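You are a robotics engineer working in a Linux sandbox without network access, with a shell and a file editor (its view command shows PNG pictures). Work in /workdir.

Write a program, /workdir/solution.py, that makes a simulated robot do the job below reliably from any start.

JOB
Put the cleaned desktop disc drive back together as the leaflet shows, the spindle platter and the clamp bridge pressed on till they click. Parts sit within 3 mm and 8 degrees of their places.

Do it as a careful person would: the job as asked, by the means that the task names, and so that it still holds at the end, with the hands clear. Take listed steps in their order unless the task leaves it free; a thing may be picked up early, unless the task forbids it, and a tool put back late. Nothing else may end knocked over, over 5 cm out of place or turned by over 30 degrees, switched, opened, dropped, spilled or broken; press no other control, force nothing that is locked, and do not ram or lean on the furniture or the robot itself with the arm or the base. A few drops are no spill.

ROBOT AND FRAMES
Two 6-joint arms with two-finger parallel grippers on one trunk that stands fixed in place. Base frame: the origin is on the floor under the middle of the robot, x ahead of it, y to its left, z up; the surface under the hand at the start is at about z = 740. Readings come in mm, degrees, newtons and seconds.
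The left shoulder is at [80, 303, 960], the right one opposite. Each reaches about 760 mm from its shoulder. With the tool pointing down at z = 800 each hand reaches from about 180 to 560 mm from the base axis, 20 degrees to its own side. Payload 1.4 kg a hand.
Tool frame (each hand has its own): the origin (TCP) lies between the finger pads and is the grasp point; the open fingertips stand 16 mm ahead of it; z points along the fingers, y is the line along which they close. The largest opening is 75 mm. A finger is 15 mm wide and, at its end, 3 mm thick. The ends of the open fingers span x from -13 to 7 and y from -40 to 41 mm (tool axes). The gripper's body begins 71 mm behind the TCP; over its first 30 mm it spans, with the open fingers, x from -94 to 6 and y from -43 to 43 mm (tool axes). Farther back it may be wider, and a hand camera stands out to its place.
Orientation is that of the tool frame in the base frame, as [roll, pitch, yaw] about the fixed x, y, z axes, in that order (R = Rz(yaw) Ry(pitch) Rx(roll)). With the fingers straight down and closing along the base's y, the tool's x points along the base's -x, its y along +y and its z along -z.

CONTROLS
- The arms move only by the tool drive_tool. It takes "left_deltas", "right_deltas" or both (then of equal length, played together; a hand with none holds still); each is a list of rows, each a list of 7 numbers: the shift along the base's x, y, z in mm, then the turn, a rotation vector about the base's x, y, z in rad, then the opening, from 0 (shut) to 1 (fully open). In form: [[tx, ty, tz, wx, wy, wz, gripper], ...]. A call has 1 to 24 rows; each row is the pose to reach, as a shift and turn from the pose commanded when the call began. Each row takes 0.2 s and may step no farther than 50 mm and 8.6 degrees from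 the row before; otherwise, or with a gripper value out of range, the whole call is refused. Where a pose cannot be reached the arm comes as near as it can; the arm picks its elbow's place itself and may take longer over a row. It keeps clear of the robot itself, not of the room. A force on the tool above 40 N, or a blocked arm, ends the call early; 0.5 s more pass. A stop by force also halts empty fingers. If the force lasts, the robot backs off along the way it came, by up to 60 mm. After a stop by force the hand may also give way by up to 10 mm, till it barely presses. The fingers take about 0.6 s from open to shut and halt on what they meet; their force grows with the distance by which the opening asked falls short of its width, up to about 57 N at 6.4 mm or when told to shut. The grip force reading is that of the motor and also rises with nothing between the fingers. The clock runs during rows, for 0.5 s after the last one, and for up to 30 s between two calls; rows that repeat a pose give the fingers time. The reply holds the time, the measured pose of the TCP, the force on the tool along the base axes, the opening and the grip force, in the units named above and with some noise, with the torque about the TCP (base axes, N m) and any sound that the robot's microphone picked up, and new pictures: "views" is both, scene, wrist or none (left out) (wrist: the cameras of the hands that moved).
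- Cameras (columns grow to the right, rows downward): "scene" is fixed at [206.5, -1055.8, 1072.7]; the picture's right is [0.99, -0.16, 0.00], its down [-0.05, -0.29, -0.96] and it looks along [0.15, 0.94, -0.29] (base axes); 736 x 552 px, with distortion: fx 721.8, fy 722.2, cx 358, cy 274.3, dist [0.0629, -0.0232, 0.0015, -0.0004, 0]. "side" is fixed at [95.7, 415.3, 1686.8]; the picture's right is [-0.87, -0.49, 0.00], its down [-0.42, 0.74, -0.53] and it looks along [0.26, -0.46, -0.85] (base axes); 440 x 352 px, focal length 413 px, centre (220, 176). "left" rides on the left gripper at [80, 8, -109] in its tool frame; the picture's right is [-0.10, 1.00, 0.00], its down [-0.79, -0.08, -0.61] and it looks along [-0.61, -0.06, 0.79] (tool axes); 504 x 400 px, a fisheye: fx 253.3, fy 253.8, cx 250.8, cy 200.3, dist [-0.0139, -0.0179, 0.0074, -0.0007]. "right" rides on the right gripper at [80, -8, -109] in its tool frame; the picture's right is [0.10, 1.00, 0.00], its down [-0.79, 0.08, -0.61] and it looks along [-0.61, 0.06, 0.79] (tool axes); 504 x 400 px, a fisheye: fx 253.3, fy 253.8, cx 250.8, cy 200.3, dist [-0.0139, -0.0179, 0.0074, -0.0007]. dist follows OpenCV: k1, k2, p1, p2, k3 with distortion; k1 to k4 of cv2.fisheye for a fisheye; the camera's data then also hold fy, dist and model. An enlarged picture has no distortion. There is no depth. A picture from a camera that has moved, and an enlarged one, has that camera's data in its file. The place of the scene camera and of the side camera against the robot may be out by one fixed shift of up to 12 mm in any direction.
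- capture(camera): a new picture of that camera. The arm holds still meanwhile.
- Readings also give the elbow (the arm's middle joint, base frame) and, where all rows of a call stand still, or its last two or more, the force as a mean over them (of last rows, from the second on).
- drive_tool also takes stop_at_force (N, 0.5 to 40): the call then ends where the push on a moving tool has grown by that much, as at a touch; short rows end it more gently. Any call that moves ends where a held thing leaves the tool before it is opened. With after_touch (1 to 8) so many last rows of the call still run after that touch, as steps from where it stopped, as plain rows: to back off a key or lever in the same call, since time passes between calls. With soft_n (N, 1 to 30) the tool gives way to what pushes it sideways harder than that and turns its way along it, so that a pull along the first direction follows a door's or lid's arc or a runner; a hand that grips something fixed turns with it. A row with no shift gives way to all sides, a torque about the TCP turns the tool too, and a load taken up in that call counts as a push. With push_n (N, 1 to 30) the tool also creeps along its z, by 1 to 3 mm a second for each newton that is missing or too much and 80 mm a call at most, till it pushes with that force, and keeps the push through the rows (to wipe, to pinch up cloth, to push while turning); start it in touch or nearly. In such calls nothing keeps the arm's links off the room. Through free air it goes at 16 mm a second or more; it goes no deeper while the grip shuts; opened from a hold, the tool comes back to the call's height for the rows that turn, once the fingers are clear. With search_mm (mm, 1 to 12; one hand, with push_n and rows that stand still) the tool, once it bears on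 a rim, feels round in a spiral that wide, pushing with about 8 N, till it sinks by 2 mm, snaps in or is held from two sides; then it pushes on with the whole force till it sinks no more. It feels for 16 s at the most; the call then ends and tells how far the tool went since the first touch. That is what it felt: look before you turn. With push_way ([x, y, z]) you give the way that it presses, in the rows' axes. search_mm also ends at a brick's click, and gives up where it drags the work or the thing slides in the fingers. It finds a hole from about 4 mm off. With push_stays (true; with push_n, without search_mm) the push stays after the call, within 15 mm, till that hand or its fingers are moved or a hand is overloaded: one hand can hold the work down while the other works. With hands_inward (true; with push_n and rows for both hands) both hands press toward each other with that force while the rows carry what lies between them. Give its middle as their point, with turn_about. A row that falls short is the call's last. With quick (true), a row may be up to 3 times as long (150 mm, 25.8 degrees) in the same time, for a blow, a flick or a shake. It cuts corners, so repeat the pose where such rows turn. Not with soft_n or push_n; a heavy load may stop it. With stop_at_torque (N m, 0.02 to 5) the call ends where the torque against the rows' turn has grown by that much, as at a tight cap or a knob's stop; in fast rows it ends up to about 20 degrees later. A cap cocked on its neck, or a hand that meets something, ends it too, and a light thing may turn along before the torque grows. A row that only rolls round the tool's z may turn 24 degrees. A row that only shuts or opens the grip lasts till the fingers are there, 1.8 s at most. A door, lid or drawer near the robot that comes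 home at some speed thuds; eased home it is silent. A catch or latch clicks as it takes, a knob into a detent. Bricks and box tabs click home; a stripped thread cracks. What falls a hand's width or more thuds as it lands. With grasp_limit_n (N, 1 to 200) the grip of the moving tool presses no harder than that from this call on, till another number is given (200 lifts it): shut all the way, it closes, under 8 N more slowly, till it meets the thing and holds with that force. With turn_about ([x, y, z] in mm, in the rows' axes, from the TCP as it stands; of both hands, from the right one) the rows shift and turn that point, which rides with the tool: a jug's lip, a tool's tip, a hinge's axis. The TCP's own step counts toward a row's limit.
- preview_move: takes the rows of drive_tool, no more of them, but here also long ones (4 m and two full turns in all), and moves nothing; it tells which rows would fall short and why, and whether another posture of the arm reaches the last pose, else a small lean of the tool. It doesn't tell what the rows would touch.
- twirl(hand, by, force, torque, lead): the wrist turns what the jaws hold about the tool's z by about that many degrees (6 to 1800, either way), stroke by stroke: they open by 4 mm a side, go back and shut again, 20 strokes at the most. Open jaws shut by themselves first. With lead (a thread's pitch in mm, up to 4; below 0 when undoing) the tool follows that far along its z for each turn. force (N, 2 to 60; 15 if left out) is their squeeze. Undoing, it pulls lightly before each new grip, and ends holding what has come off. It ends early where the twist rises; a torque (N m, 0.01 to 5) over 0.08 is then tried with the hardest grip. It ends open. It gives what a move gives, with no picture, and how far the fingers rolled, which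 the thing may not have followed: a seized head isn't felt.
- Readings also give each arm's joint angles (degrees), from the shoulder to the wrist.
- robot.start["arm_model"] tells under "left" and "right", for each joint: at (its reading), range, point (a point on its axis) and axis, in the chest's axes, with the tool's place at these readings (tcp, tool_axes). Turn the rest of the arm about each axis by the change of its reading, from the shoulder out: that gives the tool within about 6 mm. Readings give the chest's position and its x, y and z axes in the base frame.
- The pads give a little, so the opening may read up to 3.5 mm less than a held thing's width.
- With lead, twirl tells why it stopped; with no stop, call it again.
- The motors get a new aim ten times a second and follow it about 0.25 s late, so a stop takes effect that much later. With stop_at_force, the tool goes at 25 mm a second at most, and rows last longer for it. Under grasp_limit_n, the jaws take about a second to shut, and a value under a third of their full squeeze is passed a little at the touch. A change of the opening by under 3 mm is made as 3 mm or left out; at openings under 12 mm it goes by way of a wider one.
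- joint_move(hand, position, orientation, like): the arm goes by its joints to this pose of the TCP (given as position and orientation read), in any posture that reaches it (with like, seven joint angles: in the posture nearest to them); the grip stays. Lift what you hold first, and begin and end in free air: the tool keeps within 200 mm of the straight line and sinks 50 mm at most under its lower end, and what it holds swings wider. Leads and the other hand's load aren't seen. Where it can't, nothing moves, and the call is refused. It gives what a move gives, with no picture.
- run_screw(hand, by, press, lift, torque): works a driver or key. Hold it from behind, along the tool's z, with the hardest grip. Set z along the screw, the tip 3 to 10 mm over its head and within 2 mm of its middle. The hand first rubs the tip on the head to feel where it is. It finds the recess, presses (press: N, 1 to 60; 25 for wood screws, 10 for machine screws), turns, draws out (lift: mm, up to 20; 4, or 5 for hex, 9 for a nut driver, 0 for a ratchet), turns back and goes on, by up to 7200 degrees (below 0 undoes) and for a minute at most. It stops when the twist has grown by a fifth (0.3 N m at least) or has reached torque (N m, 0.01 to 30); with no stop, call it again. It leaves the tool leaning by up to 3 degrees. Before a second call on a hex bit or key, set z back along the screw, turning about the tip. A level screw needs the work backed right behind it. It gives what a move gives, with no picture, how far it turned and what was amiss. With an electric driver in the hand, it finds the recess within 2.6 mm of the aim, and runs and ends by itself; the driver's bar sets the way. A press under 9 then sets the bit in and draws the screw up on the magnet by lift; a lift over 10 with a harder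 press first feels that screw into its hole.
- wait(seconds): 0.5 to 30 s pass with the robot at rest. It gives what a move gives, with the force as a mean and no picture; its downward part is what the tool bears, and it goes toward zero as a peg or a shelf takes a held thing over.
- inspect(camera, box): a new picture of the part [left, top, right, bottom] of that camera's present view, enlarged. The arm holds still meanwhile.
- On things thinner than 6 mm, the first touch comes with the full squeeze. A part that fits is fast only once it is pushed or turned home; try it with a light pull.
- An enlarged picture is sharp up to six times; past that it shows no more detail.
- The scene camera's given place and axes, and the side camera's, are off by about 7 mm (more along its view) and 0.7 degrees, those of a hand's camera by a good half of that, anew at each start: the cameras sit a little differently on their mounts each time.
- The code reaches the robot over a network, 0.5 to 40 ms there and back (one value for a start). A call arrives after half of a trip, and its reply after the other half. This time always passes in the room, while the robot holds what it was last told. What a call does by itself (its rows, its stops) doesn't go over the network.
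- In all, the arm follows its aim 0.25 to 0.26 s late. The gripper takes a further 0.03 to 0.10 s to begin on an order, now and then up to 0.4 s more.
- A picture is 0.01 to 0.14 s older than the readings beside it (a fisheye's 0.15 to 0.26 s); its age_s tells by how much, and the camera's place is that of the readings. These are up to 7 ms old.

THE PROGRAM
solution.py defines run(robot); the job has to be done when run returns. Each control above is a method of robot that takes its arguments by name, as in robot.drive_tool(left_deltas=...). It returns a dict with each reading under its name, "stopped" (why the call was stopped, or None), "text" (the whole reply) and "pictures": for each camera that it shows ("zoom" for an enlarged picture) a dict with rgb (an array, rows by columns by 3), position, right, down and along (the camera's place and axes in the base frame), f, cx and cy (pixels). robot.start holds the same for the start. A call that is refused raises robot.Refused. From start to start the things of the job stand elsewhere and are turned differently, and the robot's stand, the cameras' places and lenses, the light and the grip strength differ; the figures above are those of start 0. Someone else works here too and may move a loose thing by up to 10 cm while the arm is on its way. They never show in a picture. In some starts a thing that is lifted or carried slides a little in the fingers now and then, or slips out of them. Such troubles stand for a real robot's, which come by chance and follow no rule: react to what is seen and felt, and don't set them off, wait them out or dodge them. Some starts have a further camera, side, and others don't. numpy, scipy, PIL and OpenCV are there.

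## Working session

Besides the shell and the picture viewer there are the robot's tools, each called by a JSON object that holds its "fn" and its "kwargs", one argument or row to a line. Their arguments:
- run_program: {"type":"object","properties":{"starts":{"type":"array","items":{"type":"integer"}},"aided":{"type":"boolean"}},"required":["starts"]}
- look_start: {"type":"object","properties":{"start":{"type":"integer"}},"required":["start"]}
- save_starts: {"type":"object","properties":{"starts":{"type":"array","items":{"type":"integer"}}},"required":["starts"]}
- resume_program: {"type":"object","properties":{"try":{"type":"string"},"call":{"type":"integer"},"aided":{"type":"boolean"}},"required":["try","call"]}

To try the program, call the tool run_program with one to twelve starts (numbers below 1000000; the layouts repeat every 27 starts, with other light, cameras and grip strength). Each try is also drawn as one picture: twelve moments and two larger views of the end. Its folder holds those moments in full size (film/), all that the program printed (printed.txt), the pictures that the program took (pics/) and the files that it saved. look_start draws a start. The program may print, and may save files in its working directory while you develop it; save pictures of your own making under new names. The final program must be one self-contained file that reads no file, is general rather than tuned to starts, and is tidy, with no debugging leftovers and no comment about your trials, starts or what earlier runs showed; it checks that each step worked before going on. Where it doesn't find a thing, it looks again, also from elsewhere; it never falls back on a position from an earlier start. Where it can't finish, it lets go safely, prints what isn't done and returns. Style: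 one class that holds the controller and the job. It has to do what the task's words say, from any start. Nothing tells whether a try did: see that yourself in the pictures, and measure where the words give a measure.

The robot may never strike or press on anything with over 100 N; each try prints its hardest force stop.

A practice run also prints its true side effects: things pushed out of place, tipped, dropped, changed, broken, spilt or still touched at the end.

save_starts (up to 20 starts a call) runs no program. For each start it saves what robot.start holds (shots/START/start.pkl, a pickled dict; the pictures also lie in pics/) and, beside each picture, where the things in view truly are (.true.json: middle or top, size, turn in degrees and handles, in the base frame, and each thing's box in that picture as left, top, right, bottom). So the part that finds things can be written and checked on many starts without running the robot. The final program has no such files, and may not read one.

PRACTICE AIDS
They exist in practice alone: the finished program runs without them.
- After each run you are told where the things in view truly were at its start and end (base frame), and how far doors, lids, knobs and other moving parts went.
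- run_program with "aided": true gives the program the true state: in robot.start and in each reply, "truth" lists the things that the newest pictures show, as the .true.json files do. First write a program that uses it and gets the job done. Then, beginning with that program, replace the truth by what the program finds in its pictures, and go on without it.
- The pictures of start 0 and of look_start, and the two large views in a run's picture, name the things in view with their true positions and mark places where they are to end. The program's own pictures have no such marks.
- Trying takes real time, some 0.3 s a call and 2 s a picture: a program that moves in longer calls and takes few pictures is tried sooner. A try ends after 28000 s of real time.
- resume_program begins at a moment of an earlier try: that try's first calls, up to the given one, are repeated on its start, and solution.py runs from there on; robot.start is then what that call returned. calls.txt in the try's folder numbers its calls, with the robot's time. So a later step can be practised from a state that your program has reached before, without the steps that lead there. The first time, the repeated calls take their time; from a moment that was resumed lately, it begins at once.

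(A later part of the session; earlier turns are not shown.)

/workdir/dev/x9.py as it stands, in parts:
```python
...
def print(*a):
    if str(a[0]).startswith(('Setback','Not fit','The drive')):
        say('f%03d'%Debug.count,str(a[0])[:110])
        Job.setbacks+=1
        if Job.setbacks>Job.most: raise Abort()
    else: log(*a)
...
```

{"fn": "run_program", "kwargs": {
  "starts": [200,201,202,203,204,205,206,207,208,209,210,211]
}}

```text
start 200: the program ran to its end; ended at 884 s after 795 calls; force stops 0; side effects: none; picture: runs/053_start200/film.png
truly, at the start (base frame, mm): drive chassis middle [622.0, 77.0, 762.0], turned -100.0 degrees; controller board middle [671.0, -299.0, 753.0], turned -102.0 degrees; rubber damper middle [656.0, -75.0, 744.0], turned -40.0 degrees; rubber damper middle [381.0, -24.0, 744.0], turned -68.0 degrees; rubber damper middle [525.0, -273.0, 745.0], turned 46.0 degrees; rubber damper middle [384.0, -247.0, 744.0], turned 7.0 degrees; motor deck middle [496.0, -221.0, 753.0], turned 53.0 degrees; laser pickup middle [629.0, -379.0, 745.0], turned 70.0 degrees; large gear middle [534.0, -73.0, 747.0], turned 67.0 degrees; small gear middle [432.0, -346.0, 747.0], turned 156.0 degrees; medium gear middle [470.0, -43.0, 747.0], turned 124.0 degrees; disc loader middle [578.0, 265.0, 756.0], turned -98.0 degrees; clamp disc middle [478.0, 117.0, 746.0], turned -72.0 degrees; spindle platter middle [422.0, 15.0, 745.0], turned 101.0 degrees; clamp bridge middle [580.0, 399.0, 753.0], turned -13.0 degrees; antistatic pad middle [643.0, -135.0, 745.0], turned -90.0 degrees
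truly, at the end (base frame, mm): drive chassis middle [472.0, 1.0, 762.0], turned -81.0 degrees; controller board middle [492.0, 3.0, 748.0], turned -80.0 degrees; rubber damper middle [539.0, -27.0, 748.0], turned -49.0 degrees; rubber damper middle [527.0, 48.0, 748.0], turned 34.0 degrees; motor deck middle [491.0, 4.0, 761.0], turned -81.0 degrees; laser pickup middle [508.0, 6.0, 760.0], turned -81.0 degrees; large gear middle [409.0, 23.0, 751.0], turned 82.0 degrees; small gear middle [415.0, -7.0, 751.0], turned -104.0 degrees; medium gear middle [418.0, -32.0, 751.0], turned 92.0 degrees; disc loader middle [469.0, 1.0, 769.0], turned -81.0 degrees; clamp disc middle [463.0, -1.0, 781.0], turned -56.0 degrees; spindle platter middle [464.0, 0.0, 768.0], turned -134.0 degrees; clamp bridge middle [464.0, 0.0, 781.0], turned -81.0 degrees; antistatic pad middle [579.0, 398.0, 744.0], turned -103.0 degrees; antistatic pad middle [582.0, 265.0, 747.0], turned -98.0 degrees; flat return box left lid wing middle [460.0, -697.0, 741.0], turned to 0.0 degrees (shut 90.0, open 0.0)
truly, parts that move: flat return box lid flap turns from 90 (shut) to 0 (open) degrees: 0 at the start, 0 to 0 on the way, 0 at the end; flat return box left lid wing turns from 90 (shut) to 0 (open) degrees: 0 at the start, 0 to 0 on the way, 0 at the end
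Setback: the damper was not gripped well.
The drive is assembled.

start 201: the program ran to its end; ended at 623 s after 636 calls; force stops 0; side effects: none; picture: runs/053_start201/film.png
truly, at the start (base frame, mm): drive chassis middle [503.0, -99.0, 762.0], turned -92.0 degrees; controller board middle [627.0, -313.0, 753.0], turned -93.0 degrees; rubber damper middle [464.0, -401.0, 744.0], turned 28.0 degrees; rubber damper middle [623.0, -190.0, 744.0], turned 57.0 degrees; rubber damper middle [618.0, -240.0, 744.0], turned -133.0 degrees; rubber damper middle [313.0, -371.0, 744.0], turned 28.0 degrees; motor deck middle [507.0, -274.0, 758.0], turned 106.0 degrees; laser pickup middle [384.0, -538.0, 745.0], turned -40.0 degrees; large gear middle [350.0, -299.0, 747.0], turned -123.0 degrees; small gear middle [567.0, -502.0, 747.0], turned -166.0 degrees; medium gear middle [287.0, -196.0, 747.0], turned 168.0 degrees; disc loader middle [352.0, 93.0, 746.0], turned 178.0 degrees; clamp disc middle [373.0, -36.0, 746.0], turned 55.0 degrees; spindle platter middle [365.0, -442.0, 745.0], turned -119.0 degrees; clamp bridge middle [438.0, 275.0, 753.0], turned -8.0 degrees; antistatic pad middle [493.0, 100.0, 747.0], turned -90.0 degrees
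truly, at the end (base frame, mm): drive chassis middle [462.0, -116.0, 762.0], turned -120.0 degrees; controller board middle [479.0, -125.0, 748.0], turned -120.0 degrees; rubber damper middle [535.0, -113.0, 748.0], turned 92.0 degrees; rubber damper middle [461.0, -72.0, 748.0], turned 103.0 degrees; rubber damper middle [424.0, -138.0, 748.0], turned -89.0 degrees; rubber damper middle [496.0, -179.0, 748.0], turned 141.0 degrees; motor deck middle [478.0, -125.0, 761.0], turned -119.0 degrees; laser pickup middle [493.0, -134.0, 760.0], turned -120.0 degrees; large gear middle [427.0, -59.0, 751.0], turned -63.0 degrees; small gear middle [412.0, -85.0, 751.0], turned -106.0 degrees; medium gear middle [399.0, -108.0, 751.0], turned 180.0 degrees; disc loader middle [459.0, -114.0, 769.0], turned -120.0 degrees; clamp disc middle [454.0, -111.0, 781.0], turned -76.0 degrees; spindle platter middle [455.0, -112.0, 768.0], turned -59.0 degrees; clamp bridge middle [455.0, -112.0, 781.0], turned -119.0 degrees; antistatic pad middle [438.0, 275.0, 744.0], turned -97.0 degrees
truly, parts that move: flat return box lid flap turns from 90 (shut) to 0 (open) degrees: 0 at the start, 0 to 0 on the way, 0 at the end
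The drive is assembled.

start 202: the program ran to its end; ended at 726 s after 711 calls; force stops 0; side effects: none; picture: runs/053_start202/film.png
truly, at the start (base frame, mm): drive chassis middle [654.0, -20.0, 762.0], turned -169.0 degrees; controller board middle [622.0, -357.0, 753.0], turned -100.0 degrees; rubber damper middle [569.0, -245.0, 744.0], turned -177.0 degrees; rubber damper middle [527.0, -352.0, 744.0], turned -81.0 degrees; rubber damper middle [487.0, -406.0, 744.0], turned 27.0 degrees; rubber damper middle [510.0, -486.0, 744.0], turned 112.0 degrees; motor deck middle [480.0, -208.0, 748.0], turned 168.0 degrees; laser pickup middle [556.0, -403.0, 745.0], turned 77.0 degrees; large gear middle [467.0, -98.0, 747.0], turned -60.0 degrees; small gear middle [574.0, -203.0, 747.0], turned -32.0 degrees; medium gear middle [605.0, -434.0, 747.0], turned -103.0 degrees; disc loader middle [435.0, 61.0, 746.0], turned 170.0 degrees; clamp disc middle [465.0, 241.0, 746.0], turned 128.0 degrees; spindle platter middle [395.0, -424.0, 745.0], turned 59.0 degrees; clamp bridge middle [513.0, 314.0, 753.0], turned 5.0 degrees; antistatic pad middle [593.0, 150.0, 747.0], turned -90.0 degrees
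truly, at the end (base frame, mm): drive chassis middle [446.0, -231.0, 762.0], turned -159.0 degrees; controller board middle [452.0, -251.0, 748.0], turned -158.0 degrees; rubber damper middle [432.0, -303.0, 748.0], turned 137.0 degrees; rubber damper middle [402.0, -225.0, 748.0], turned -57.0 degrees; rubber damper middle [503.0, -276.0, 748.0], turned 52.0 degrees; rubber damper middle [473.0, -197.0, 748.0], turned 159.0 degrees; motor deck middle [453.0, -249.0, 761.0], turned -159.0 degrees; laser pickup middle [459.0, -266.0, 760.0], turned -159.0 degrees; large gear middle [454.0, -166.0, 751.0], turned -75.0 degrees; small gear middle [426.0, -176.0, 751.0], turned 39.0 degrees; medium gear middle [403.0, -186.0, 751.0], turned -69.0 degrees; disc loader middle [444.0, -227.0, 769.0], turned -159.0 degrees; clamp disc middle [442.0, -224.0, 781.0], turned 4.0 degrees; spindle platter middle [443.0, -224.0, 768.0], turned 92.0 degrees; clamp bridge middle [443.0, -224.0, 781.0], turned 21.0 degrees; antistatic pad middle [513.0, 314.0, 744.0], turned -85.0 degrees
truly, parts that move: flat return box lid flap turns from 90 (shut) to 0 (open) degrees: 0 at the start, 0 to 0 on the way, 0 at the end
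Setback: the red gear is not where it should be.
The drive is assembled.

start 203: the program ran to its end; ended at 677 s after 666 calls; force stops 0; side effects: none; picture: runs/053_start203/film.png
truly, at the start (base frame, mm): drive chassis middle [442.0, 163.0, 762.0], turned 13.0 degrees; controller board middle [566.0, -127.0, 753.0], turned -125.0 degrees; rubber damper middle [595.0, 144.0, 744.0], turned 36.0 degrees; rubber damper middle [582.0, -198.0, 744.0], turned -122.0 degrees; rubber damper middle [403.0, -113.0, 744.0], turned 177.0 degrees; rubber damper middle [487.0, -111.0, 744.0], turned 57.0 degrees; motor deck middle [370.0, -221.0, 748.0], turned 14.0 degrees; laser pickup middle [573.0, 74.0, 745.0], turned -67.0 degrees; large gear middle [302.0, 91.0, 747.0], turned -139.0 degrees; small gear middle [353.0, 16.0, 747.0], turned 97.0 degrees; medium gear middle [427.0, -35.0, 747.0], turned 130.0 degrees; disc loader middle [523.0, 368.0, 756.0], turned -99.0 degrees; clamp disc middle [387.0, 544.0, 746.0], turned 91.0 degrees; spindle platter middle [274.0, -16.0, 745.0], turned -49.0 degrees; clamp bridge middle [447.0, 484.0, 753.0], turned 1.0 degrees; flat return box left lid wing middle [361.0, -597.0, 741.0], turned to 0.0 degrees (shut 90.0, open 0.0)
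truly, at the end (base frame, mm): drive chassis middle [413.0, 95.0, 762.0], turned 180.0 degrees; controller board middle [412.0, 75.0, 748.0], turned 180.0 degrees; rubber damper middle [375.0, 117.0, 748.0], turned 38.0 degrees; rubber damper middle [451.0, 116.0, 748.0], turned -139.0 degrees; rubber damper middle [450.0, 32.0, 748.0], turned -78.0 degrees; rubber damper middle [374.0, 33.0, 748.0], turned 76.0 degrees; motor deck middle [412.0, 75.0, 761.0], turned 180.0 degrees; laser pickup middle [412.0, 58.0, 760.0], turned 180.0 degrees; large gear middle [445.0, 152.0, 751.0], turned -104.0 degrees; small gear middle [415.0, 153.0, 751.0], turned 129.0 degrees; medium gear middle [389.0, 153.0, 751.0], turned 142.0 degrees; disc loader middle [412.0, 99.0, 769.0], turned 180.0 degrees; clamp disc middle [413.0, 102.0, 781.0], turned -29.0 degrees; spindle platter middle [412.0, 102.0, 768.0], turned -24.0 degrees; clamp bridge middle [413.0, 103.0, 781.0], turned 0.0 degrees; antistatic pad middle [447.0, 484.0, 744.0], turned -89.0 degrees
truly, parts that move: flat return box left lid wing turns from 90 (shut) to 0 (open) degrees: 0 at the start, 0 to 0 on the way, 0 at the end; flat return box lid flap turns from 90 (shut) to 0 (open) degrees: 0 at the start, 0 to 0 on the way, 0 at the end
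Setback: the damper is not where it should be.
The drive is assembled.

start 204: the program ran to its end; ended at 733 s after 680 calls; force stops 0; side effects: none; picture: runs/053_start204/film.png
truly, at the start (base frame, mm): drive chassis middle [571.0, 39.0, 762.0], turned -84.0 degrees; controller board middle [548.0, -269.0, 753.0], turned -63.0 degrees; rubber damper middle [497.0, 163.0, 744.0], turned 104.0 degrees; rubber damper middle [450.0, 9.0, 744.0], turned -102.0 degrees; rubber damper middle [380.0, -354.0, 744.0], turned 154.0 degrees; rubber damper middle [720.0, -159.0, 744.0], turned -53.0 degrees; motor deck middle [578.0, -141.0, 758.0], turned -88.0 degrees; laser pickup middle [576.0, -388.0, 745.0], turned 107.0 degrees; large gear middle [391.0, 125.0, 747.0], turned -95.0 degrees; small gear middle [413.0, 42.0, 747.0], turned 153.0 degrees; medium gear middle [426.0, -171.0, 747.0], turned 123.0 degrees; disc loader middle [629.0, 239.0, 756.0], turned -85.0 degrees; clamp disc middle [461.0, 230.0, 746.0], turned 18.0 degrees; spindle platter middle [625.0, -327.0, 745.0], turned 137.0 degrees; clamp bridge middle [545.0, 405.0, 753.0], turned -11.0 degrees; antistatic pad middle [633.0, 239.0, 747.0], turned -85.0 degrees
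truly, at the end (base frame, mm): drive chassis middle [469.0, 5.0, 762.0], turned -140.0 degrees; controller board middle [482.0, -10.0, 748.0], turned -141.0 degrees; rubber damper middle [537.0, -18.0, 748.0], turned 77.0 degrees; rubber damper middle [478.0, -67.0, 748.0], turned -110.0 degrees; rubber damper middle [483.0, 46.0, 748.0], turned -166.0 degrees; motor deck middle [481.0, -10.0, 761.0], turned -140.0 degrees; laser pickup middle [492.0, -24.0, 760.0], turned -140.0 degrees; large gear middle [456.0, 70.0, 751.0], turned -116.0 degrees; small gear middle [433.0, 51.0, 751.0], turned 132.0 degrees; medium gear middle [413.0, 34.0, 751.0], turned 148.0 degrees; disc loader middle [466.0, 8.0, 769.0], turned -140.0 degrees; clamp disc middle [462.0, 11.0, 781.0], turned -14.0 degrees; spindle platter middle [463.0, 11.0, 768.0], turned 177.0 degrees; clamp bridge middle [463.0, 11.0, 781.0], turned 40.0 degrees; antistatic pad middle [545.0, 405.0, 744.0], turned -101.0 degrees; antistatic pad middle [548.0, -269.0, 744.0], turned -63.0 degrees
The drive is assembled.

start 205: the program ran to its end; ended at 732 s after 680 calls; force stops 0; side effects: none; picture: runs/053_start205/film.png
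truly, at the start (base frame, mm): drive chassis middle [401.0, 225.0, 762.0], turned 6.0 degrees; controller board middle [464.0, -150.0, 753.0], turned -96.0 degrees; rubber damper middle [326.0, 25.0, 744.0], turned -147.0 degrees; rubber damper middle [451.0, 25.0, 744.0], turned -145.0 degrees; rubber damper middle [509.0, -271.0, 744.0], turned -86.0 degrees; rubber damper middle [332.0, 86.0, 744.0], turned 74.0 degrees; motor deck middle [359.0, -65.0, 756.0], turned 6.0 degrees; laser pickup middle [253.0, 81.0, 745.0], turned 122.0 degrees; large gear middle [308.0, -162.0, 747.0], turned 19.0 degrees; small gear middle [336.0, -281.0, 747.0], turned 146.0 degrees; medium gear middle [573.0, -187.0, 747.0], turned 22.0 degrees; disc loader middle [430.0, 408.0, 756.0], turned -87.0 degrees; clamp disc middle [546.0, 209.0, 746.0], turned -105.0 degrees; spindle platter middle [501.0, -84.0, 745.0], turned -171.0 degrees; clamp bridge middle [443.0, 556.0, 753.0], turned -30.0 degrees; flat return box left lid wing middle [311.0, -547.0, 741.0], turned to 0.0 degrees (shut 90.0, open 0.0)
truly, at the end (base frame, mm): drive chassis middle [383.0, 128.0, 762.0], turned 39.0 degrees; controller board middle [370.0, 144.0, 748.0], turned 39.0 degrees; rubber damper middle [367.0, 87.0, 748.0], turned -97.0 degrees; rubber damper middle [373.0, 201.0, 748.0], turned -135.0 degrees; rubber damper middle [314.0, 152.0, 748.0], turned -5.0 degrees; rubber damper middle [426.0, 135.0, 748.0], turned -3.0 degrees; motor deck middle [370.0, 143.0, 761.0], turned 39.0 degrees; laser pickup middle [359.0, 157.0, 760.0], turned 39.0 degrees; large gear middle [395.0, 63.0, 751.0], turned 35.0 degrees; small gear middle [418.0, 82.0, 751.0], turned -174.0 degrees; medium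 gear middle [438.0, 98.0, 751.0], turned 51.0 degrees; disc loader middle [385.0, 126.0, 769.0], turned 39.0 degrees; clamp disc middle [388.0, 122.0, 781.0], turned -138.0 degrees; spindle platter middle [387.0, 122.0, 768.0], turned -120.0 degrees; clamp bridge middle [388.0, 122.0, 781.0], turned 39.0 degrees; antistatic pad middle [434.0, 409.0, 747.0], turned -87.0 degrees
truly, parts that move: flat return box left lid wing turns from 90 (shut) to 0 (open) degrees: 0 at the start, 0 to 0 on the way, 0 at the end; flat return box lid flap turns from 90 (shut) to 0 (open) degrees: 0 at the start, 0 to 0 on the way, 0 at the end
Setback: the platter is not where it should be.
The drive is assembled.

start 206: the program ran to its end; ended at 682 s after 668 calls; force stops 0; side effects: none; picture: runs/053_start206/film.png
truly, at the start (base frame, mm): drive chassis middle [593.0, 71.0, 762.0], turned -102.0 degrees; controller board middle [476.0, -304.0, 753.0], turned -66.0 degrees; rubber damper middle [658.0, -305.0, 744.0], turned -166.0 degrees; rubber damper middle [580.0, -229.0, 744.0], turned 38.0 degrees; rubber damper middle [538.0, -266.0, 744.0], turned -22.0 degrees; rubber damper middle [382.0, -17.0, 744.0], turned -15.0 degrees; motor deck middle [478.0, -118.0, 758.0], turned 61.0 degrees; laser pickup middle [391.0, -252.0, 745.0], turned 146.0 degrees; large gear middle [436.0, 9.0, 747.0], turned -164.0 degrees; small gear middle [646.0, -215.0, 747.0], turned -175.0 degrees; medium gear middle [390.0, -402.0, 747.0], turned -34.0 degrees; disc loader middle [589.0, 272.0, 756.0], turned -89.0 degrees; clamp disc middle [360.0, 76.0, 746.0], turned -153.0 degrees; spindle platter middle [349.0, -125.0, 745.0], turned -87.0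 degrees; clamp bridge middle [447.0, 404.0, 753.0], turned 21.0 degrees; antistatic pad middle [480.0, -93.0, 745.0], turned -64.0 degrees
truly, at the end (base frame, mm): drive chassis middle [486.0, -455.0, 762.0], turned 140.0 degrees; controller board middle [473.0, -470.0, 748.0], turned 140.0 degrees; rubber damper middle [471.0, -414.0, 748.0], turned 171.0 degrees; rubber damper middle [529.0, -463.0, 748.0], turned -1.0 degrees; rubber damper middle [417.0, -478.0, 748.0], turned -100.0 degrees; rubber damper middle [474.0, -527.0, 748.0], turned -102.0 degrees; motor deck middle [474.0, -470.0, 761.0], turned 140.0 degrees; laser pickup middle [462.0, -484.0, 760.0], turned 139.0 degrees; large gear middle [547.0, -431.0, 751.0], turned 119.0 degrees; small gear middle [525.0, -412.0, 751.0], turned 169.0 degrees; medium gear middle [504.0, -395.0, 751.0], turned -110.0 degrees; disc loader middle [488.0, -451.0, 769.0], turned 139.0 degrees; clamp disc middle [491.0, -449.0, 781.0], turned -109.0 degrees; spindle platter middle [491.0, -449.0, 768.0], turned -140.0 degrees; clamp bridge middle [491.0, -449.0, 781.0], turned -40.0 degrees; antistatic pad middle [447.0, 404.0, 744.0], turned -69.0 degrees
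truly, parts that move: flat return box lid flap turns from 90 (shut) to 0 (open) degrees: 0 at the start, 0 to 0 on the way, 0 at the end
The drive is assembled.

start 207: the program ran to its end; ended at 807 s after 733 calls; force stops 0; side effects: none; picture: runs/053_start207/film.png
truly, at the start (base frame, mm): drive chassis middle [560.0, -84.0, 762.0], turned -111.0 degrees; controller board middle [698.0, -388.0, 753.0], turned -54.0 degrees; rubber damper middle [424.0, -233.0, 744.0], turned -110.0 degrees; rubber damper middle [360.0, -148.0, 744.0], turned -101.0 degrees; rubber damper middle [448.0, -459.0, 744.0], turned -149.0 degrees; rubber damper middle [543.0, -352.0, 744.0], turned -75.0 degrees; motor deck middle [426.0, -351.0, 748.0], turned 84.0 degrees; laser pickup middle [369.0, -535.0, 745.0], turned 120.0 degrees; large gear middle [356.0, -82.0, 747.0], turned 127.0 degrees; small gear middle [408.0, -455.0, 747.0], turned 49.0 degrees; medium gear middle [499.0, -227.0, 747.0], turned -41.0 degrees; disc loader middle [497.0, 116.0, 756.0], turned -87.0 degrees; clamp disc middle [416.0, -112.0, 746.0], turned 83.0 degrees; spindle platter middle [526.0, -547.0, 745.0], turned -97.0 degrees; clamp bridge middle [519.0, 264.0, 753.0], turned 36.0 degrees; antistatic pad middle [501.0, 116.0, 747.0], turned -87.0 degrees
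truly, at the end (base frame, mm): drive chassis middle [416.0, -44.0, 762.0], turned -100.0 degrees; controller board middle [436.0, -48.0, 748.0], turned -100.0 degrees; rubber damper middle [483.0, -18.0, 748.0], turned -35.0 degrees; rubber damper middle [470.0, -93.0, 748.0], turned 14.0 degrees; rubber damper middle [400.0, -4.0, 748.0], turned 124.0 degrees; rubber damper middle [387.0, -78.0, 748.0], turned 50.0 degrees; motor deck middle [434.0, -48.0, 761.0], turned -100.0 degrees; laser pickup middle [452.0, -51.0, 760.0], turned -100.0 degrees; large gear middle [364.0, -3.0, 751.0], turned 172.0 degrees; small gear middle [359.0, -33.0, 751.0], turned 117.0 degrees; medium gear middle [354.0, -58.0, 751.0], turned 4.0 degrees; disc loader middle [412.0, -44.0, 769.0], turned -100.0 degrees; clamp disc middle [408.0, -43.0, 781.0], turned 114.0 degrees; spindle platter middle [408.0, -43.0, 768.0], turned 17.0 degrees; clamp bridge middle [408.0, -43.0, 781.0], turned -100.0 degrees; antistatic pad middle [519.0, 264.0, 744.0], turned -54.0 degrees
truly, parts that move: flat return box lid flap turns from 90 (shut) to 0 (open) degrees: 0 at the start, 0 to 0 on the way, 0 at the end
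Setback: the clamp is not where it should be.
Setback: the damper was not gripped well.
The drive is assembled.

start 208: the program ran to its end; ended at 692 s after 675 calls; force stops 0; side effects: none; picture: runs/053_start208/film.png
truly, at the start (base frame, mm): drive chassis middle [443.0, 174.0, 762.0], turned -91.0 degrees; controller board middle [589.0, -149.0, 753.0], turned -61.0 degrees; rubber damper middle [555.0, 196.0, 744.0], turned 162.0 degrees; rubber damper middle [392.0, 49.0, 744.0], turned -128.0 degrees; rubber damper middle [694.0, -197.0, 744.0], turned 140.0 degrees; rubber damper middle [279.0, -43.0, 744.0], turned -102.0 degrees; motor deck middle [558.0, -2.0, 758.0], turned -47.0 degrees; laser pickup middle [416.0, -110.0, 745.0], turned 97.0 degrees; large gear middle [288.0, 245.0, 747.0], turned 178.0 degrees; small gear middle [537.0, -229.0, 747.0], turned 135.0 degrees; medium gear middle [346.0, -288.0, 747.0], turned 20.0 degrees; disc loader middle [427.0, 350.0, 756.0], turned -77.0 degrees; clamp disc middle [590.0, 334.0, 746.0], turned 31.0 degrees; spindle platter middle [300.0, -137.0, 745.0], turned -174.0 degrees; clamp bridge middle [530.0, 475.0, 753.0], turned 0.0 degrees; antistatic pad middle [542.0, -31.0, 745.0], turned -61.0 degrees
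truly, at the end (base frame, mm): drive chassis middle [378.0, 51.0, 762.0], turned -60.0 degrees; controller board middle [396.0, 61.0, 748.0], turned -60.0 degrees; rubber damper middle [340.0, 73.0, 748.0], turned -79.0 degrees; rubber damper middle [413.0, 115.0, 748.0], turned -137.0 degrees; motor deck middle [395.0, 60.0, 761.0], turned -60.0 degrees; laser pickup middle [411.0, 70.0, 760.0], turned -60.0 degrees; large gear middle [312.0, 49.0, 751.0], turned 166.0 degrees; small gear middle [327.0, 24.0, 751.0], turned -163.0 degrees; medium gear middle [340.0, 1.0, 751.0], turned 68.0 degrees; disc loader middle [375.0, 49.0, 769.0], turned -60.0 degrees; clamp disc middle [372.0, 46.0, 781.0], turned 152.0 degrees; spindle platter middle [372.0, 47.0, 768.0], turned 150.0 degrees; clamp bridge middle [371.0, 47.0, 781.0], turned -60.0 degrees; antistatic pad middle [431.0, 351.0, 747.0], turned -77.0 degrees; flat return box lid flap middle [468.0, -507.0, 741.0], turned to 0.0 degrees (shut 90.0, open 0.0); flat return box left lid wing middle [361.0, -597.0, 741.0], turned to 0.0 degrees (shut 90.0, open 0.0)
truly, parts that move: flat return box lid flap turns from 90 (shut) to 0 (open) degrees: 0 at the start, 0 to 0 on the way, 0 at the end; flat return box left lid wing turns from 90 (shut) to 0 (open) degrees: 0 at the start, 0 to 0 on the way, 0 at the end
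The drive is assembled.

start 209: the program ran to its end; ended at 806 s after 775 calls; force stops 0; side effects: none; picture: runs/053_start209/film.png
truly, at the start (base frame, mm): drive chassis middle [495.0, 79.0, 762.0], turned -83.0 degrees; controller board middle [562.0, -227.0, 753.0], turned -105.0 degrees; rubber damper middle [648.0, 58.0, 744.0], turned -160.0 degrees; rubber damper middle [286.0, -330.0, 744.0], turned 88.0 degrees; rubber damper middle [290.0, -235.0, 744.0], turned -113.0 degrees; rubber damper middle [391.0, -394.0, 744.0], turned -19.0 degrees; motor deck middle [420.0, -267.0, 748.0], turned 113.0 degrees; laser pickup middle [676.0, -231.0, 745.0], turned -16.0 degrees; large gear middle [362.0, -140.0, 747.0], turned -175.0 degrees; small gear middle [468.0, -375.0, 747.0], turned 76.0 degrees; medium gear middle [358.0, 91.0, 747.0], turned 49.0 degrees; disc loader middle [534.0, 247.0, 756.0], turned -92.0 degrees; clamp disc middle [307.0, 377.0, 746.0], turned -34.0 degrees; spindle platter middle [318.0, -75.0, 745.0], turned 88.0 degrees; clamp bridge middle [435.0, 430.0, 753.0], turned -1.0 degrees; antistatic pad middle [435.0, 430.0, 744.0], turned -91.0 degrees
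truly, at the end (base frame, mm): drive chassis middle [433.0, -41.0, 762.0], turned -140.0 degrees; controller board middle [447.0, -56.0, 748.0], turned -140.0 degrees; rubber damper middle [448.0, 0.0, 748.0], turned 106.0 degrees; rubber damper middle [444.0, -113.0, 748.0], turned 177.0 degrees; rubber damper middle [502.0, -65.0, 748.0], turned -7.0 degrees; rubber damper middle [390.0, -49.0, 748.0], turned 33.0 degrees; motor deck middle [445.0, -56.0, 761.0], turned -140.0 degrees; laser pickup middle [456.0, -69.0, 760.0], turned -140.0 degrees; large gear middle [421.0, 24.0, 751.0], turned -160.0 degrees; small gear middle [398.0, 5.0, 751.0], turned 127.0 degrees; medium gear middle [378.0, -11.0, 751.0], turned 41.0 degrees; disc loader middle [431.0, -38.0, 769.0], turned -140.0 degrees; clamp disc middle [429.0, -35.0, 781.0], turned -102.0 degrees; spindle platter middle [428.0, -35.0, 768.0], turned 80.0 degrees; clamp bridge middle [428.0, -35.0, 781.0], turned -140.0 degrees; antistatic pad middle [435.0, 430.0, 744.0], turned -91.0 degrees
truly, parts that move: flat return box lid flap turns from 90 (shut) to 0 (open) degrees: 0 at the start, 0 to 0 on the way, 0 at the end
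Setback: the damper was not gripped well.
Setback: there is no way to go on with the damper.
The drive is assembled.

start 210: the program ran to its end; ended at 665 s after 633 calls; force stops 0; side effects: none; picture: runs/053_start210/film.png
truly, at the start (base frame, mm): drive chassis middle [454.0, -10.0, 762.0], turned 94.0 degrees; controller board middle [550.0, -380.0, 753.0], turned -126.0 degrees; rubber damper middle [465.0, -364.0, 744.0], turned 13.0 degrees; rubber damper middle [314.0, -369.0, 744.0], turned 78.0 degrees; rubber damper middle [573.0, -79.0, 744.0], turned -46.0 degrees; rubber damper middle [618.0, -262.0, 744.0], turned -11.0 degrees; motor deck middle [416.0, -258.0, 754.0], turned -36.0 degrees; laser pickup middle [467.0, -438.0, 745.0], turned -93.0 degrees; large gear middle [549.0, -157.0, 747.0], turned 77.0 degrees; small gear middle [560.0, -480.0, 747.0], turned 136.0 degrees; medium gear middle [314.0, -46.0, 747.0], turned 176.0 degrees; disc loader middle [546.0, 171.0, 756.0], turned -83.0 degrees; clamp disc middle [619.0, -99.0, 746.0], turned -21.0 degrees; spindle platter middle [410.0, -450.0, 745.0], turned 133.0 degrees; clamp bridge middle [471.0, 293.0, 753.0], turned -7.0 degrees; antistatic pad middle [471.0, 293.0, 744.0], turned -97.0 degrees
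truly, at the end (base frame, mm): drive chassis middle [396.0, 28.0, 762.0], turned 59.0 degrees; controller board middle [379.0, 38.0, 748.0], turned 60.0 degrees; rubber damper middle [323.0, 27.0, 748.0], turned 22.0 degrees; rubber damper middle [434.0, 49.0, 748.0], turned -12.0 degrees; rubber damper middle [395.0, -16.0, 748.0], turned 26.0 degrees; motor deck middle [379.0, 37.0, 761.0], turned 59.0 degrees; laser pickup middle [365.0, 46.0, 760.0], turned 59.0 degrees; large gear middle [429.0, -29.0, 751.0], turned 112.0 degrees; small gear middle [445.0, -3.0, 751.0], turned -165.0 degrees; medium gear middle [458.0, 19.0, 751.0], turned -161.0 degrees; disc loader middle [398.0, 26.0, 769.0], turned 60.0 degrees; clamp disc middle [402.0, 24.0, 781.0], turned -45.0 degrees; spindle platter middle [403.0, 23.0, 768.0], turned 143.0 degrees; clamp bridge middle [402.0, 24.0, 781.0], turned -121.0 degrees; antistatic pad middle [471.0, 293.0, 744.0], turned -97.0 degrees; antistatic pad middle [502.0, -259.0, 745.0], turned -77.0 degrees
The drive is assembled.

start 211: the program ran to its end; ended at 658 s after 619 calls; force stops 0; side effects: none; picture: runs/053_start211/film.png
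truly, at the start (base frame, mm): drive chassis middle [468.0, 136.0, 762.0], turned 87.0 degrees; controller board middle [516.0, -214.0, 753.0], turned -96.0 degrees; rubber damper middle [370.0, -136.0, 744.0], turned -147.0 degrees; rubber damper middle [603.0, -74.0, 744.0], turned 107.0 degrees; rubber damper middle [633.0, -67.0, 744.0], turned 88.0 degrees; rubber damper middle [299.0, 139.0, 744.0], turned 171.0 degrees; motor deck middle [387.0, -239.0, 748.0], turned -100.0 degrees; laser pickup middle [637.0, -284.0, 745.0], turned 24.0 degrees; large gear middle [305.0, 247.0, 747.0], turned -146.0 degrees; small gear middle [393.0, -30.0, 747.0], turned 76.0 degrees; medium gear middle [434.0, -67.0, 747.0], turned -179.0 degrees; disc loader middle [498.0, 302.0, 756.0], turned -95.0 degrees; clamp disc middle [310.0, 406.0, 746.0], turned 94.0 degrees; spindle platter middle [343.0, -52.0, 745.0], turned -86.0 degrees; clamp bridge middle [514.0, 466.0, 753.0], turned 11.0 degrees; antistatic pad middle [502.0, 302.0, 747.0], turned -95.0 degrees
truly, at the end (base frame, mm): drive chassis middle [416.0, 68.0, 762.0], turned 79.0 degrees; controller board middle [397.0, 72.0, 748.0], turned 79.0 degrees; rubber damper middle [363.0, 117.0, 748.0], turned 122.0 degrees; rubber damper middle [431.0, 26.0, 748.0], turned 152.0 degrees; rubber damper middle [446.0, 101.0, 748.0], turned 135.0 degrees; rubber damper middle [348.0, 43.0, 748.0], turned -71.0 degrees; motor deck middle [398.0, 72.0, 761.0], turned 79.0 degrees; laser pickup middle [380.0, 75.0, 760.0], turned 79.0 degrees; large gear middle [467.0, 26.0, 751.0], turned -138.0 degrees; small gear middle [473.0, 55.0, 751.0], turned 106.0 degrees; medium gear middle [478.0, 81.0, 751.0],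 turned -162.0 degrees; disc loader middle [420.0, 68.0, 769.0], turned 79.0 degrees; clamp disc middle [424.0, 66.0, 781.0], turned 40.0 degrees; spindle platter middle [424.0, 67.0, 768.0], turned -67.0 degrees; clamp bridge middle [424.0, 67.0, 781.0], turned -101.0 degrees; antistatic pad middle [502.0, 302.0, 747.0], turned -95.0 degrees
truly, parts that move: flat return box lid flap turns from 90 (shut) to 0 (open) degrees: 0 at the start, 0 to 0 on the way, 0 at the end
The drive is assembled.
```

```bash
cd /workdir && cp solution.py solution_053.bak && ls runs/053_start200 runs/053_start200/film && head -c 1500 runs/053_start200/printed.txt; cat dev/truth.py | head -40
```

```text
runs/053_start200:
calls.txt
film
film.png
pics
printed.txt
solution.py

runs/053_start200/film:
00_0s.png
01_36s.png
02_61s.png
03_110s.png
04_147s.png
05_222s.png
06_280s.png
07_395s.png
08_489s.png
09_678s.png
10_791s.png
11_884s.png
Setback: the damper was not gripped well.
The drive is assembled.
import json,glob
def truth(s):
    out={}
    for f in sorted(glob.glob(f'/workdir/shots/{s}/pics/*.true.json')):
        for t in json.load(open(f))['things']:
            out[(t['name'],tuple(t['centre']))]=t
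    return list(out.values())
```

View /workdir/runs/053_start200/film.png

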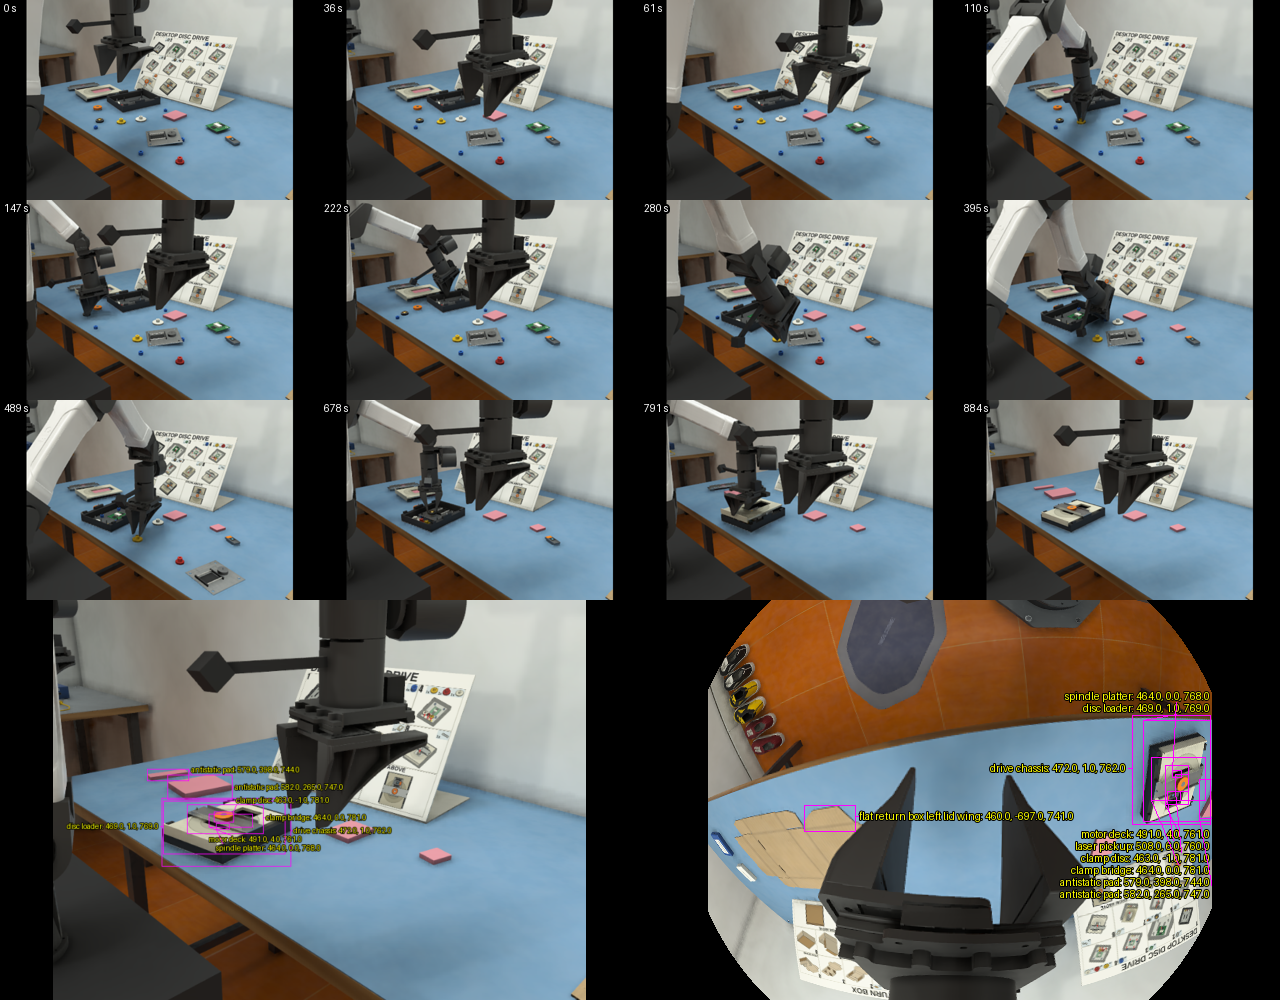

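```bash
cd /workdir && sed -n 318,400p solution.py; tail -5 runs/053_start202/calls.txt | cut -c1-250; for s in 200 201 202 203 204 205 206 207 208 209 210 211; do echo $s $(grep -ci 'snap\|click' runs/053_start$s/calls.txt) $(grep -ci 'thud' runs/053_start$s/calls.txt); done
```

```text
    return model(block((-63.85, 63.85), (-84.35, -81.05), (0.8, 18.9), BEIGE),
                 block((left, right), (-81.05, front), plate, BEIGE), block((left, right), (rear, 85), plate, BEIGE),
                 block((-64, left), (-81.05, 85), plate, BEIGE), block((right, 64), (-81.05, 85), plate, BEIGE),
                 *rings, window=((left, front), (right, rear)))


def bridge_model():
    solids = [block((-73, 73), (-20, 20), (1.2, 1.5), STEEL), disc((0, 0), 1.5, 13.95, dim(PINK, 0.8))]
    for side in (-1, 1):
        solids += [block((-61.9, 61.9), (side * 18.55, side * 20), (1.5, 7.25), STEEL),
                   disc((side * 69.45, 0), 1.5, 2.4, HOLE)]
    return model(*solids)


def clamp_model():
    return model(cone((0, 0), (0, 3.6), 11, GREY, top=13, edges=False), cone((0, 0), (3.6, 11.1), 16.5, ORANGE),
                 cone((0, 0), (11.1, 12.1), 16.5, ORANGE, top=15.7), disc((0, 0), 12.1, 6, dim(STEEL, 0.85)))


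def gripper_model(opening):
    """The fingers and their carriage in the tool's frame."""
    solids = [block((-94, 6.5), (-43, 43), (-101, -56), DARK, edges=False)]
    sections = [(16, -5.7, 2.9), (-10, -24.4, 7.4), (-30, -38.8, 15.4), (-56, -94, 22)]
    for side, ((z1, x1, t1), (z0, x0, t0)) in itertools.product((-1, 1), zip(sections, sections[1:])):
        inner = side * opening / 2
        solids.append(block((x0, 6.5), (inner, inner + side * t0), (z0, z1), DARK,
                            top_x=(x1, 6.5), top_y=(inner, inner + side * t1), edges=z0 > -50))
    return model(*solids)


def grip(point, across, width, cost=0.0):
    """Where the fingertips reach down to, the yaw of their closing line and the width they meet."""
    return Record(point=np.array(point, float), across=across, width=width, cost=cost)


def kind(name, body, grips, seats=(), entry=0, turns=(0,), squeeze=200, rest=0, slant=0.3, base='chassis',
         clicks=False, slides=False, match=0.7, lead=(0, 0, 0), proud=2.5, spin=(0, 0, 0), fallen=None):
    """A kind of part.

    seats: its places on the base part; entry: the height over a seat at which it is still free;
    turns: the yaws at which it looks the same, None if round; rest: the height of its pad, if any;
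    slant: how far from level it may lie; squeeze: the force in N that it is gripped with, at most;
    match: the least share of its edges that a picture must show; lead: its offset on the way in;
    proud: how high over its seat it may stay until it is let go; slides: nothing holds it to its place;
    spin: the axis about which it is round, if not the upright one; fallen: its kind when it lies on its side.
    """
    reliefs = reliefs_of(body)
    grasps, families = grasps_of(grips, reliefs, 180 if turns else 12)
    return Record(name=name, body=body, reliefs=reliefs, grasps=grasps, families=families,
                  seats=[pose(seat) for seat in seats], entry=entry, turns=turns, squeeze=squeeze, soft=squeeze < 20,
                  rest=rest, slant=slant, base=base, clicks=clicks, slides=slides, match=match, proud=proud,
                  lead=np.array(lead, float), lie=spread((0, 0, 5 if rest else 0.3), (slant, slant, 0)),
                  spin=np.array(spin if turns else (0, 0, 1)), fallen=fallen)


def drive_parts():
    """The chassis and then the kinds of part in the leaflet's order."""
    walls = [grip((x, y, 11), 0, 14.8, cost=abs(y) / 60) for x in (-65.6, 65.6) for y in (-42, 0, 36)]
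    walls += [grip((0, y, 11), 90, 3, cost=1.0) for y in (-83.6, 83.5)]
    socket = [grip((x, -1, 3.6), 90, 14, cost=0.3 + abs(x) / 8) for x in (0, -8, 8)]
    motor = [grip((0, -27, 2.4), across, 26, cost=0.3 * bool(across)) for across in (0, 25, -25, 50, -50)]
    frame = [grip((x, 18, 2.4), 90, 52, cost=0.5 + abs(x) / 50) for x in (0, -14, 14)]
    ends = [grip((0, -56.85, 8.6), 90, 55), grip((0, 76.5, 8.6), 90, 17, cost=0.6)]
    strips = [grip((x, y, 8.6), 0, 38.2, cost=0.4) for x in (-44.9, 44.9) for y in (-15, 36)]
    rails = [grip((x, 0, 1.5), 90, 40, cost=abs(x) ** 0.5 / 5) for x in (0, -25, 25, -50, 50)]
    gears = [kind(name, gear_model(radius, colour), [grip((0, 0, 6.8), 0, 13)], [(x, GEAR_ROW, 3.6)], entry=18.2,
                  turns=None, squeeze=25, match=0.5, proud=7) for name, (x, radius, colour) in GEARS.items()]
    on_side = kind('damper', warped(damper_model(), pose((0, 4.45, 6.5), rotation([np.pi / 2, 0, 0]))),
                   [grip((0, 0, 2.5), 0, 13), grip((0, 0, 3.5), 90, 9, cost=1.0)],
                   turns=(0, 180), squeeze=12, match=0.55, spin=(0, 1, 0))
    return [
        kind('chassis', chassis_model(), walls),
        kind('board', board_model(), [grip((0, -1, 2.8), 0, 26), *socket],
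             [(0, 20, 3.3)], entry=8.1, rest=9, slant=1.5),
        kind('damper', damper_model(), [grip((0, 0, 2.5), 0, 13)], [(x, y, 3.6) for x, y in POSTS],
             entry=17.7, turns=None, squeeze=12, match=0.55, proud=7, fallen=on_side),
        *gears,
        kind('deck', deck_model(), motor + frame + [grip((0, -6.5, 2.4), 0, 44, cost=0.8)],
             [(0, 19, 12.6)], entry=8.7, rest=4, slant=5),
        kind('platter', platter_model(), [grip((0, 0, 2.2), 0, 28)], [(0, -27, 9.5)],
             entry=6.7, turns=None, base='deck', clicks=True, match=0.65),
        kind('pickup', pickup_model(), [grip((0, 0, 2.5), 90, 22), grip((0, 0, 4.4), 0, 44, cost=0.5)],
             [(0, 18.1, 1.4)], entry=4.7, base='deck', slides=True),
707 720.2 s drive_tool
708 721.8 s drive_tool
709 721.8 s inspect
710 722.2 s inspect
711 726.1 s drive_tool
200 0 0
201 0 0
202 0 0
203 0 0
204 0 0
205 0 0
206 0 0
207 0 0
208 0 0
209 0 0
210 0 0
211 0 0
```

```bash
cd /workdir && mkdir -p view && cat > dev/chk053.py <<'E'
import numpy as np
# chassis, board, deck, pickup, large, small, medium, loader, clamp, platter, bridge (x, y, yaw); dampers
R={
200:([(472,1,-81),(492,3,-80),(491,4,-81),(508,6,-81),(409,23),(415,-7),(418,-32),(469,1,-81),(463,-1),(464,0),(464,0,-81)],[(539,-27),(527,48)]),
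201:([(462,-116,-120),(479,-125,-120),(478,-125,-119),(493,-134,-120),(427,-59),(412,-85),(399,-108),(459,-114,-120),(454,-111),(455,-112),(455,-112,-119)],[(535,-113),(461,-72),(424,-138),(496,-179)]),
202:([(446,-231,-159),(452,-251,-158),(453,-249,-159),(459,-266,-159),(454,-166),(426,-176),(403,-186),(444,-227,-159),(442,-224),(443,-224),(443,-224,21)],[(432,-303),(402,-225),(503,-276),(473,-197)]),
203:([(413,95,180),(412,75,180),(412,75,180),(412,58,180),(445,152),(415,153),(389,153),(412,99,180),(413,102),(412,102),(413,103,0)],[(375,117),(451,116),(450,32),(374,33)]),
204:([(469,5,-140),(482,-10,-141),(481,-10,-140),(492,-24,-140),(456,70),(433,51),(413,34),(466,8,-140),(462,11),(463,11),(463,11,40)],[(537,-18),(478,-67),(483,46)]),
205:([(383,128,39),(370,144,39),(370,143,39),(359,157,39),(395,63),(418,82),(438,98),(385,126,39),(388,122),(387,122),(388,122,39)],[(367,87),(373,201),(314,152),(426,135)]),
206:([(486,-455,140),(473,-470,140),(474,-470,140),(462,-484,139),(547,-431),(525,-412),(504,-395),(488,-451,139),(491,-449),(491,-449),(491,-449,-40)],[(471,-414),(529,-463),(417,-478),(474,-527)]),
207:([(416,-44,-100),(436,-48,-100),(434,-48,-100),(452,-51,-100),(364,-3),(359,-33),(354,-58),(412,-44,-100),(408,-43),(408,-43),(408,-43,-100)],[(483,-18),(470,-93),(400,-4),(387,-78)]),
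208:([(378,51,-60),(396,61,-60),(395,60,-60),(411,70,-60),(312,49),(327,24),(340,1),(375,49,-60),(372,46),(372,47),(371,47,-60)],[(340,73),(413,115)]),
209:([(433,-41,-140),(447,-56,-140),(445,-56,-140),(456,-69,-140),(421,24),(398,5),(378,-11),(431,-38,-140),(429,-35),(428,-35),(428,-35,-140)],[(448,0),(444,-113),(502,-65),(390,-49)]),
210:([(396,28,59),(379,38,60),(379,37,59),(365,46,59),(429,-29),(445,-3),(458,19),(398,26,60),(402,24),(403,23),(402,24,-121)],[(323,27),(434,49),(395,-16)]),
211:([(416,68,79),(397,72,79),(398,72,79),(380,75,79),(467,26),(473,55),(478,81),(420,68,79),(424,66),(424,67),(424,67,-101)],[(363,117),(431,26),(446,101),(348,43)]),
}
W=[(0,20),(0,19),(0,37.2),(-32,-58),(-2,-58),(24,-58),(0,-4),(0,-8),(0,-8),(0,-8)]
P=np.array([(x,y) for y in (62,-22) for x in (-38,38)])
for s,(a,d) in R.items():
    c=np.array(a[0][:2]);t=np.radians(a[0][2]);M=np.array([[np.cos(t),np.sin(t)],[-np.sin(t),np.cos(t)]])
    e=[np.linalg.norm(M@(np.array(p[:2])-c)-w) for p,w in zip(a[1:],W)]
    de=[np.linalg.norm(P-M@(np.array(p)-c),axis=1).min() for p in d]
    y=[abs((p[2]-a[0][2]+90)%180-90) for p in a[1:] if len(p)>2]
    print(s,np.round(e,1),np.round(de,1),max(y))
E
python3 dev/chk053.py
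```

```text
200 [1.2 0.2 1.1 0.9 1.1 0.5 1.1 1.3 0.3 0.3] [0.2 0.4] 1
201 [1.1 0.7 1.4 0.8 0.8 0.8 0.5 1.5 0.1 0.1] [1.1 1.  0.1 1.1] 1
202 [1.8 0.3 0.4 1.3 1.1 0.6 0.6 1.2 0.5 0.5] [0.9 1.1 1.  0.6] 1
203 [1.  1.4 1.  1.  0.  0.  1.  1.  1.4 0. ] [0.  1.  1.4 1. ] 0
204 [0.4 0.5 1.  0.2 0.4 0.3 0.4 1.9 0.9 0.9] [1.  1.7 1. ] 1
205 [0.6 1.1 0.6 0.4 0.3 0.2 1.2 0.2 1.1 0.2] [0.3 1.  0.5 0.4] 0
206 [0.4 0.5 0.5 0.8 0.2 0.9 1.1 0.2 0.2 0.2] [0.3 0.5 0.1 1.3] 1
207 [0.6 1.  0.8 0.7 1.1 0.8 0.7 0.4 0.4 0.4] [0.9 0.9 1.6 0.8] 0
208 [0.7 0.7 0.9 0.7 0.4 0.3 0.5 1.4 0.9 0.1] [0.1 0.3] 0
209 [1.2 0.5 1.  0.8 0.8 1.2 0.6 1.1 0.2 0.2] [0.3 0.3 0.9 0.5] 0
210 [0.3 1.1 1.5 0.4 0.7 0.3 1.4 0.9 0.9 0.9] [0.5 0.5 0.3] 1
211 [0.7 0.8 0.5 0.5 0.4 0.7 0.8 0.5 0.5 0.5] [0.6 0.8 1.2 0.5] 0
```

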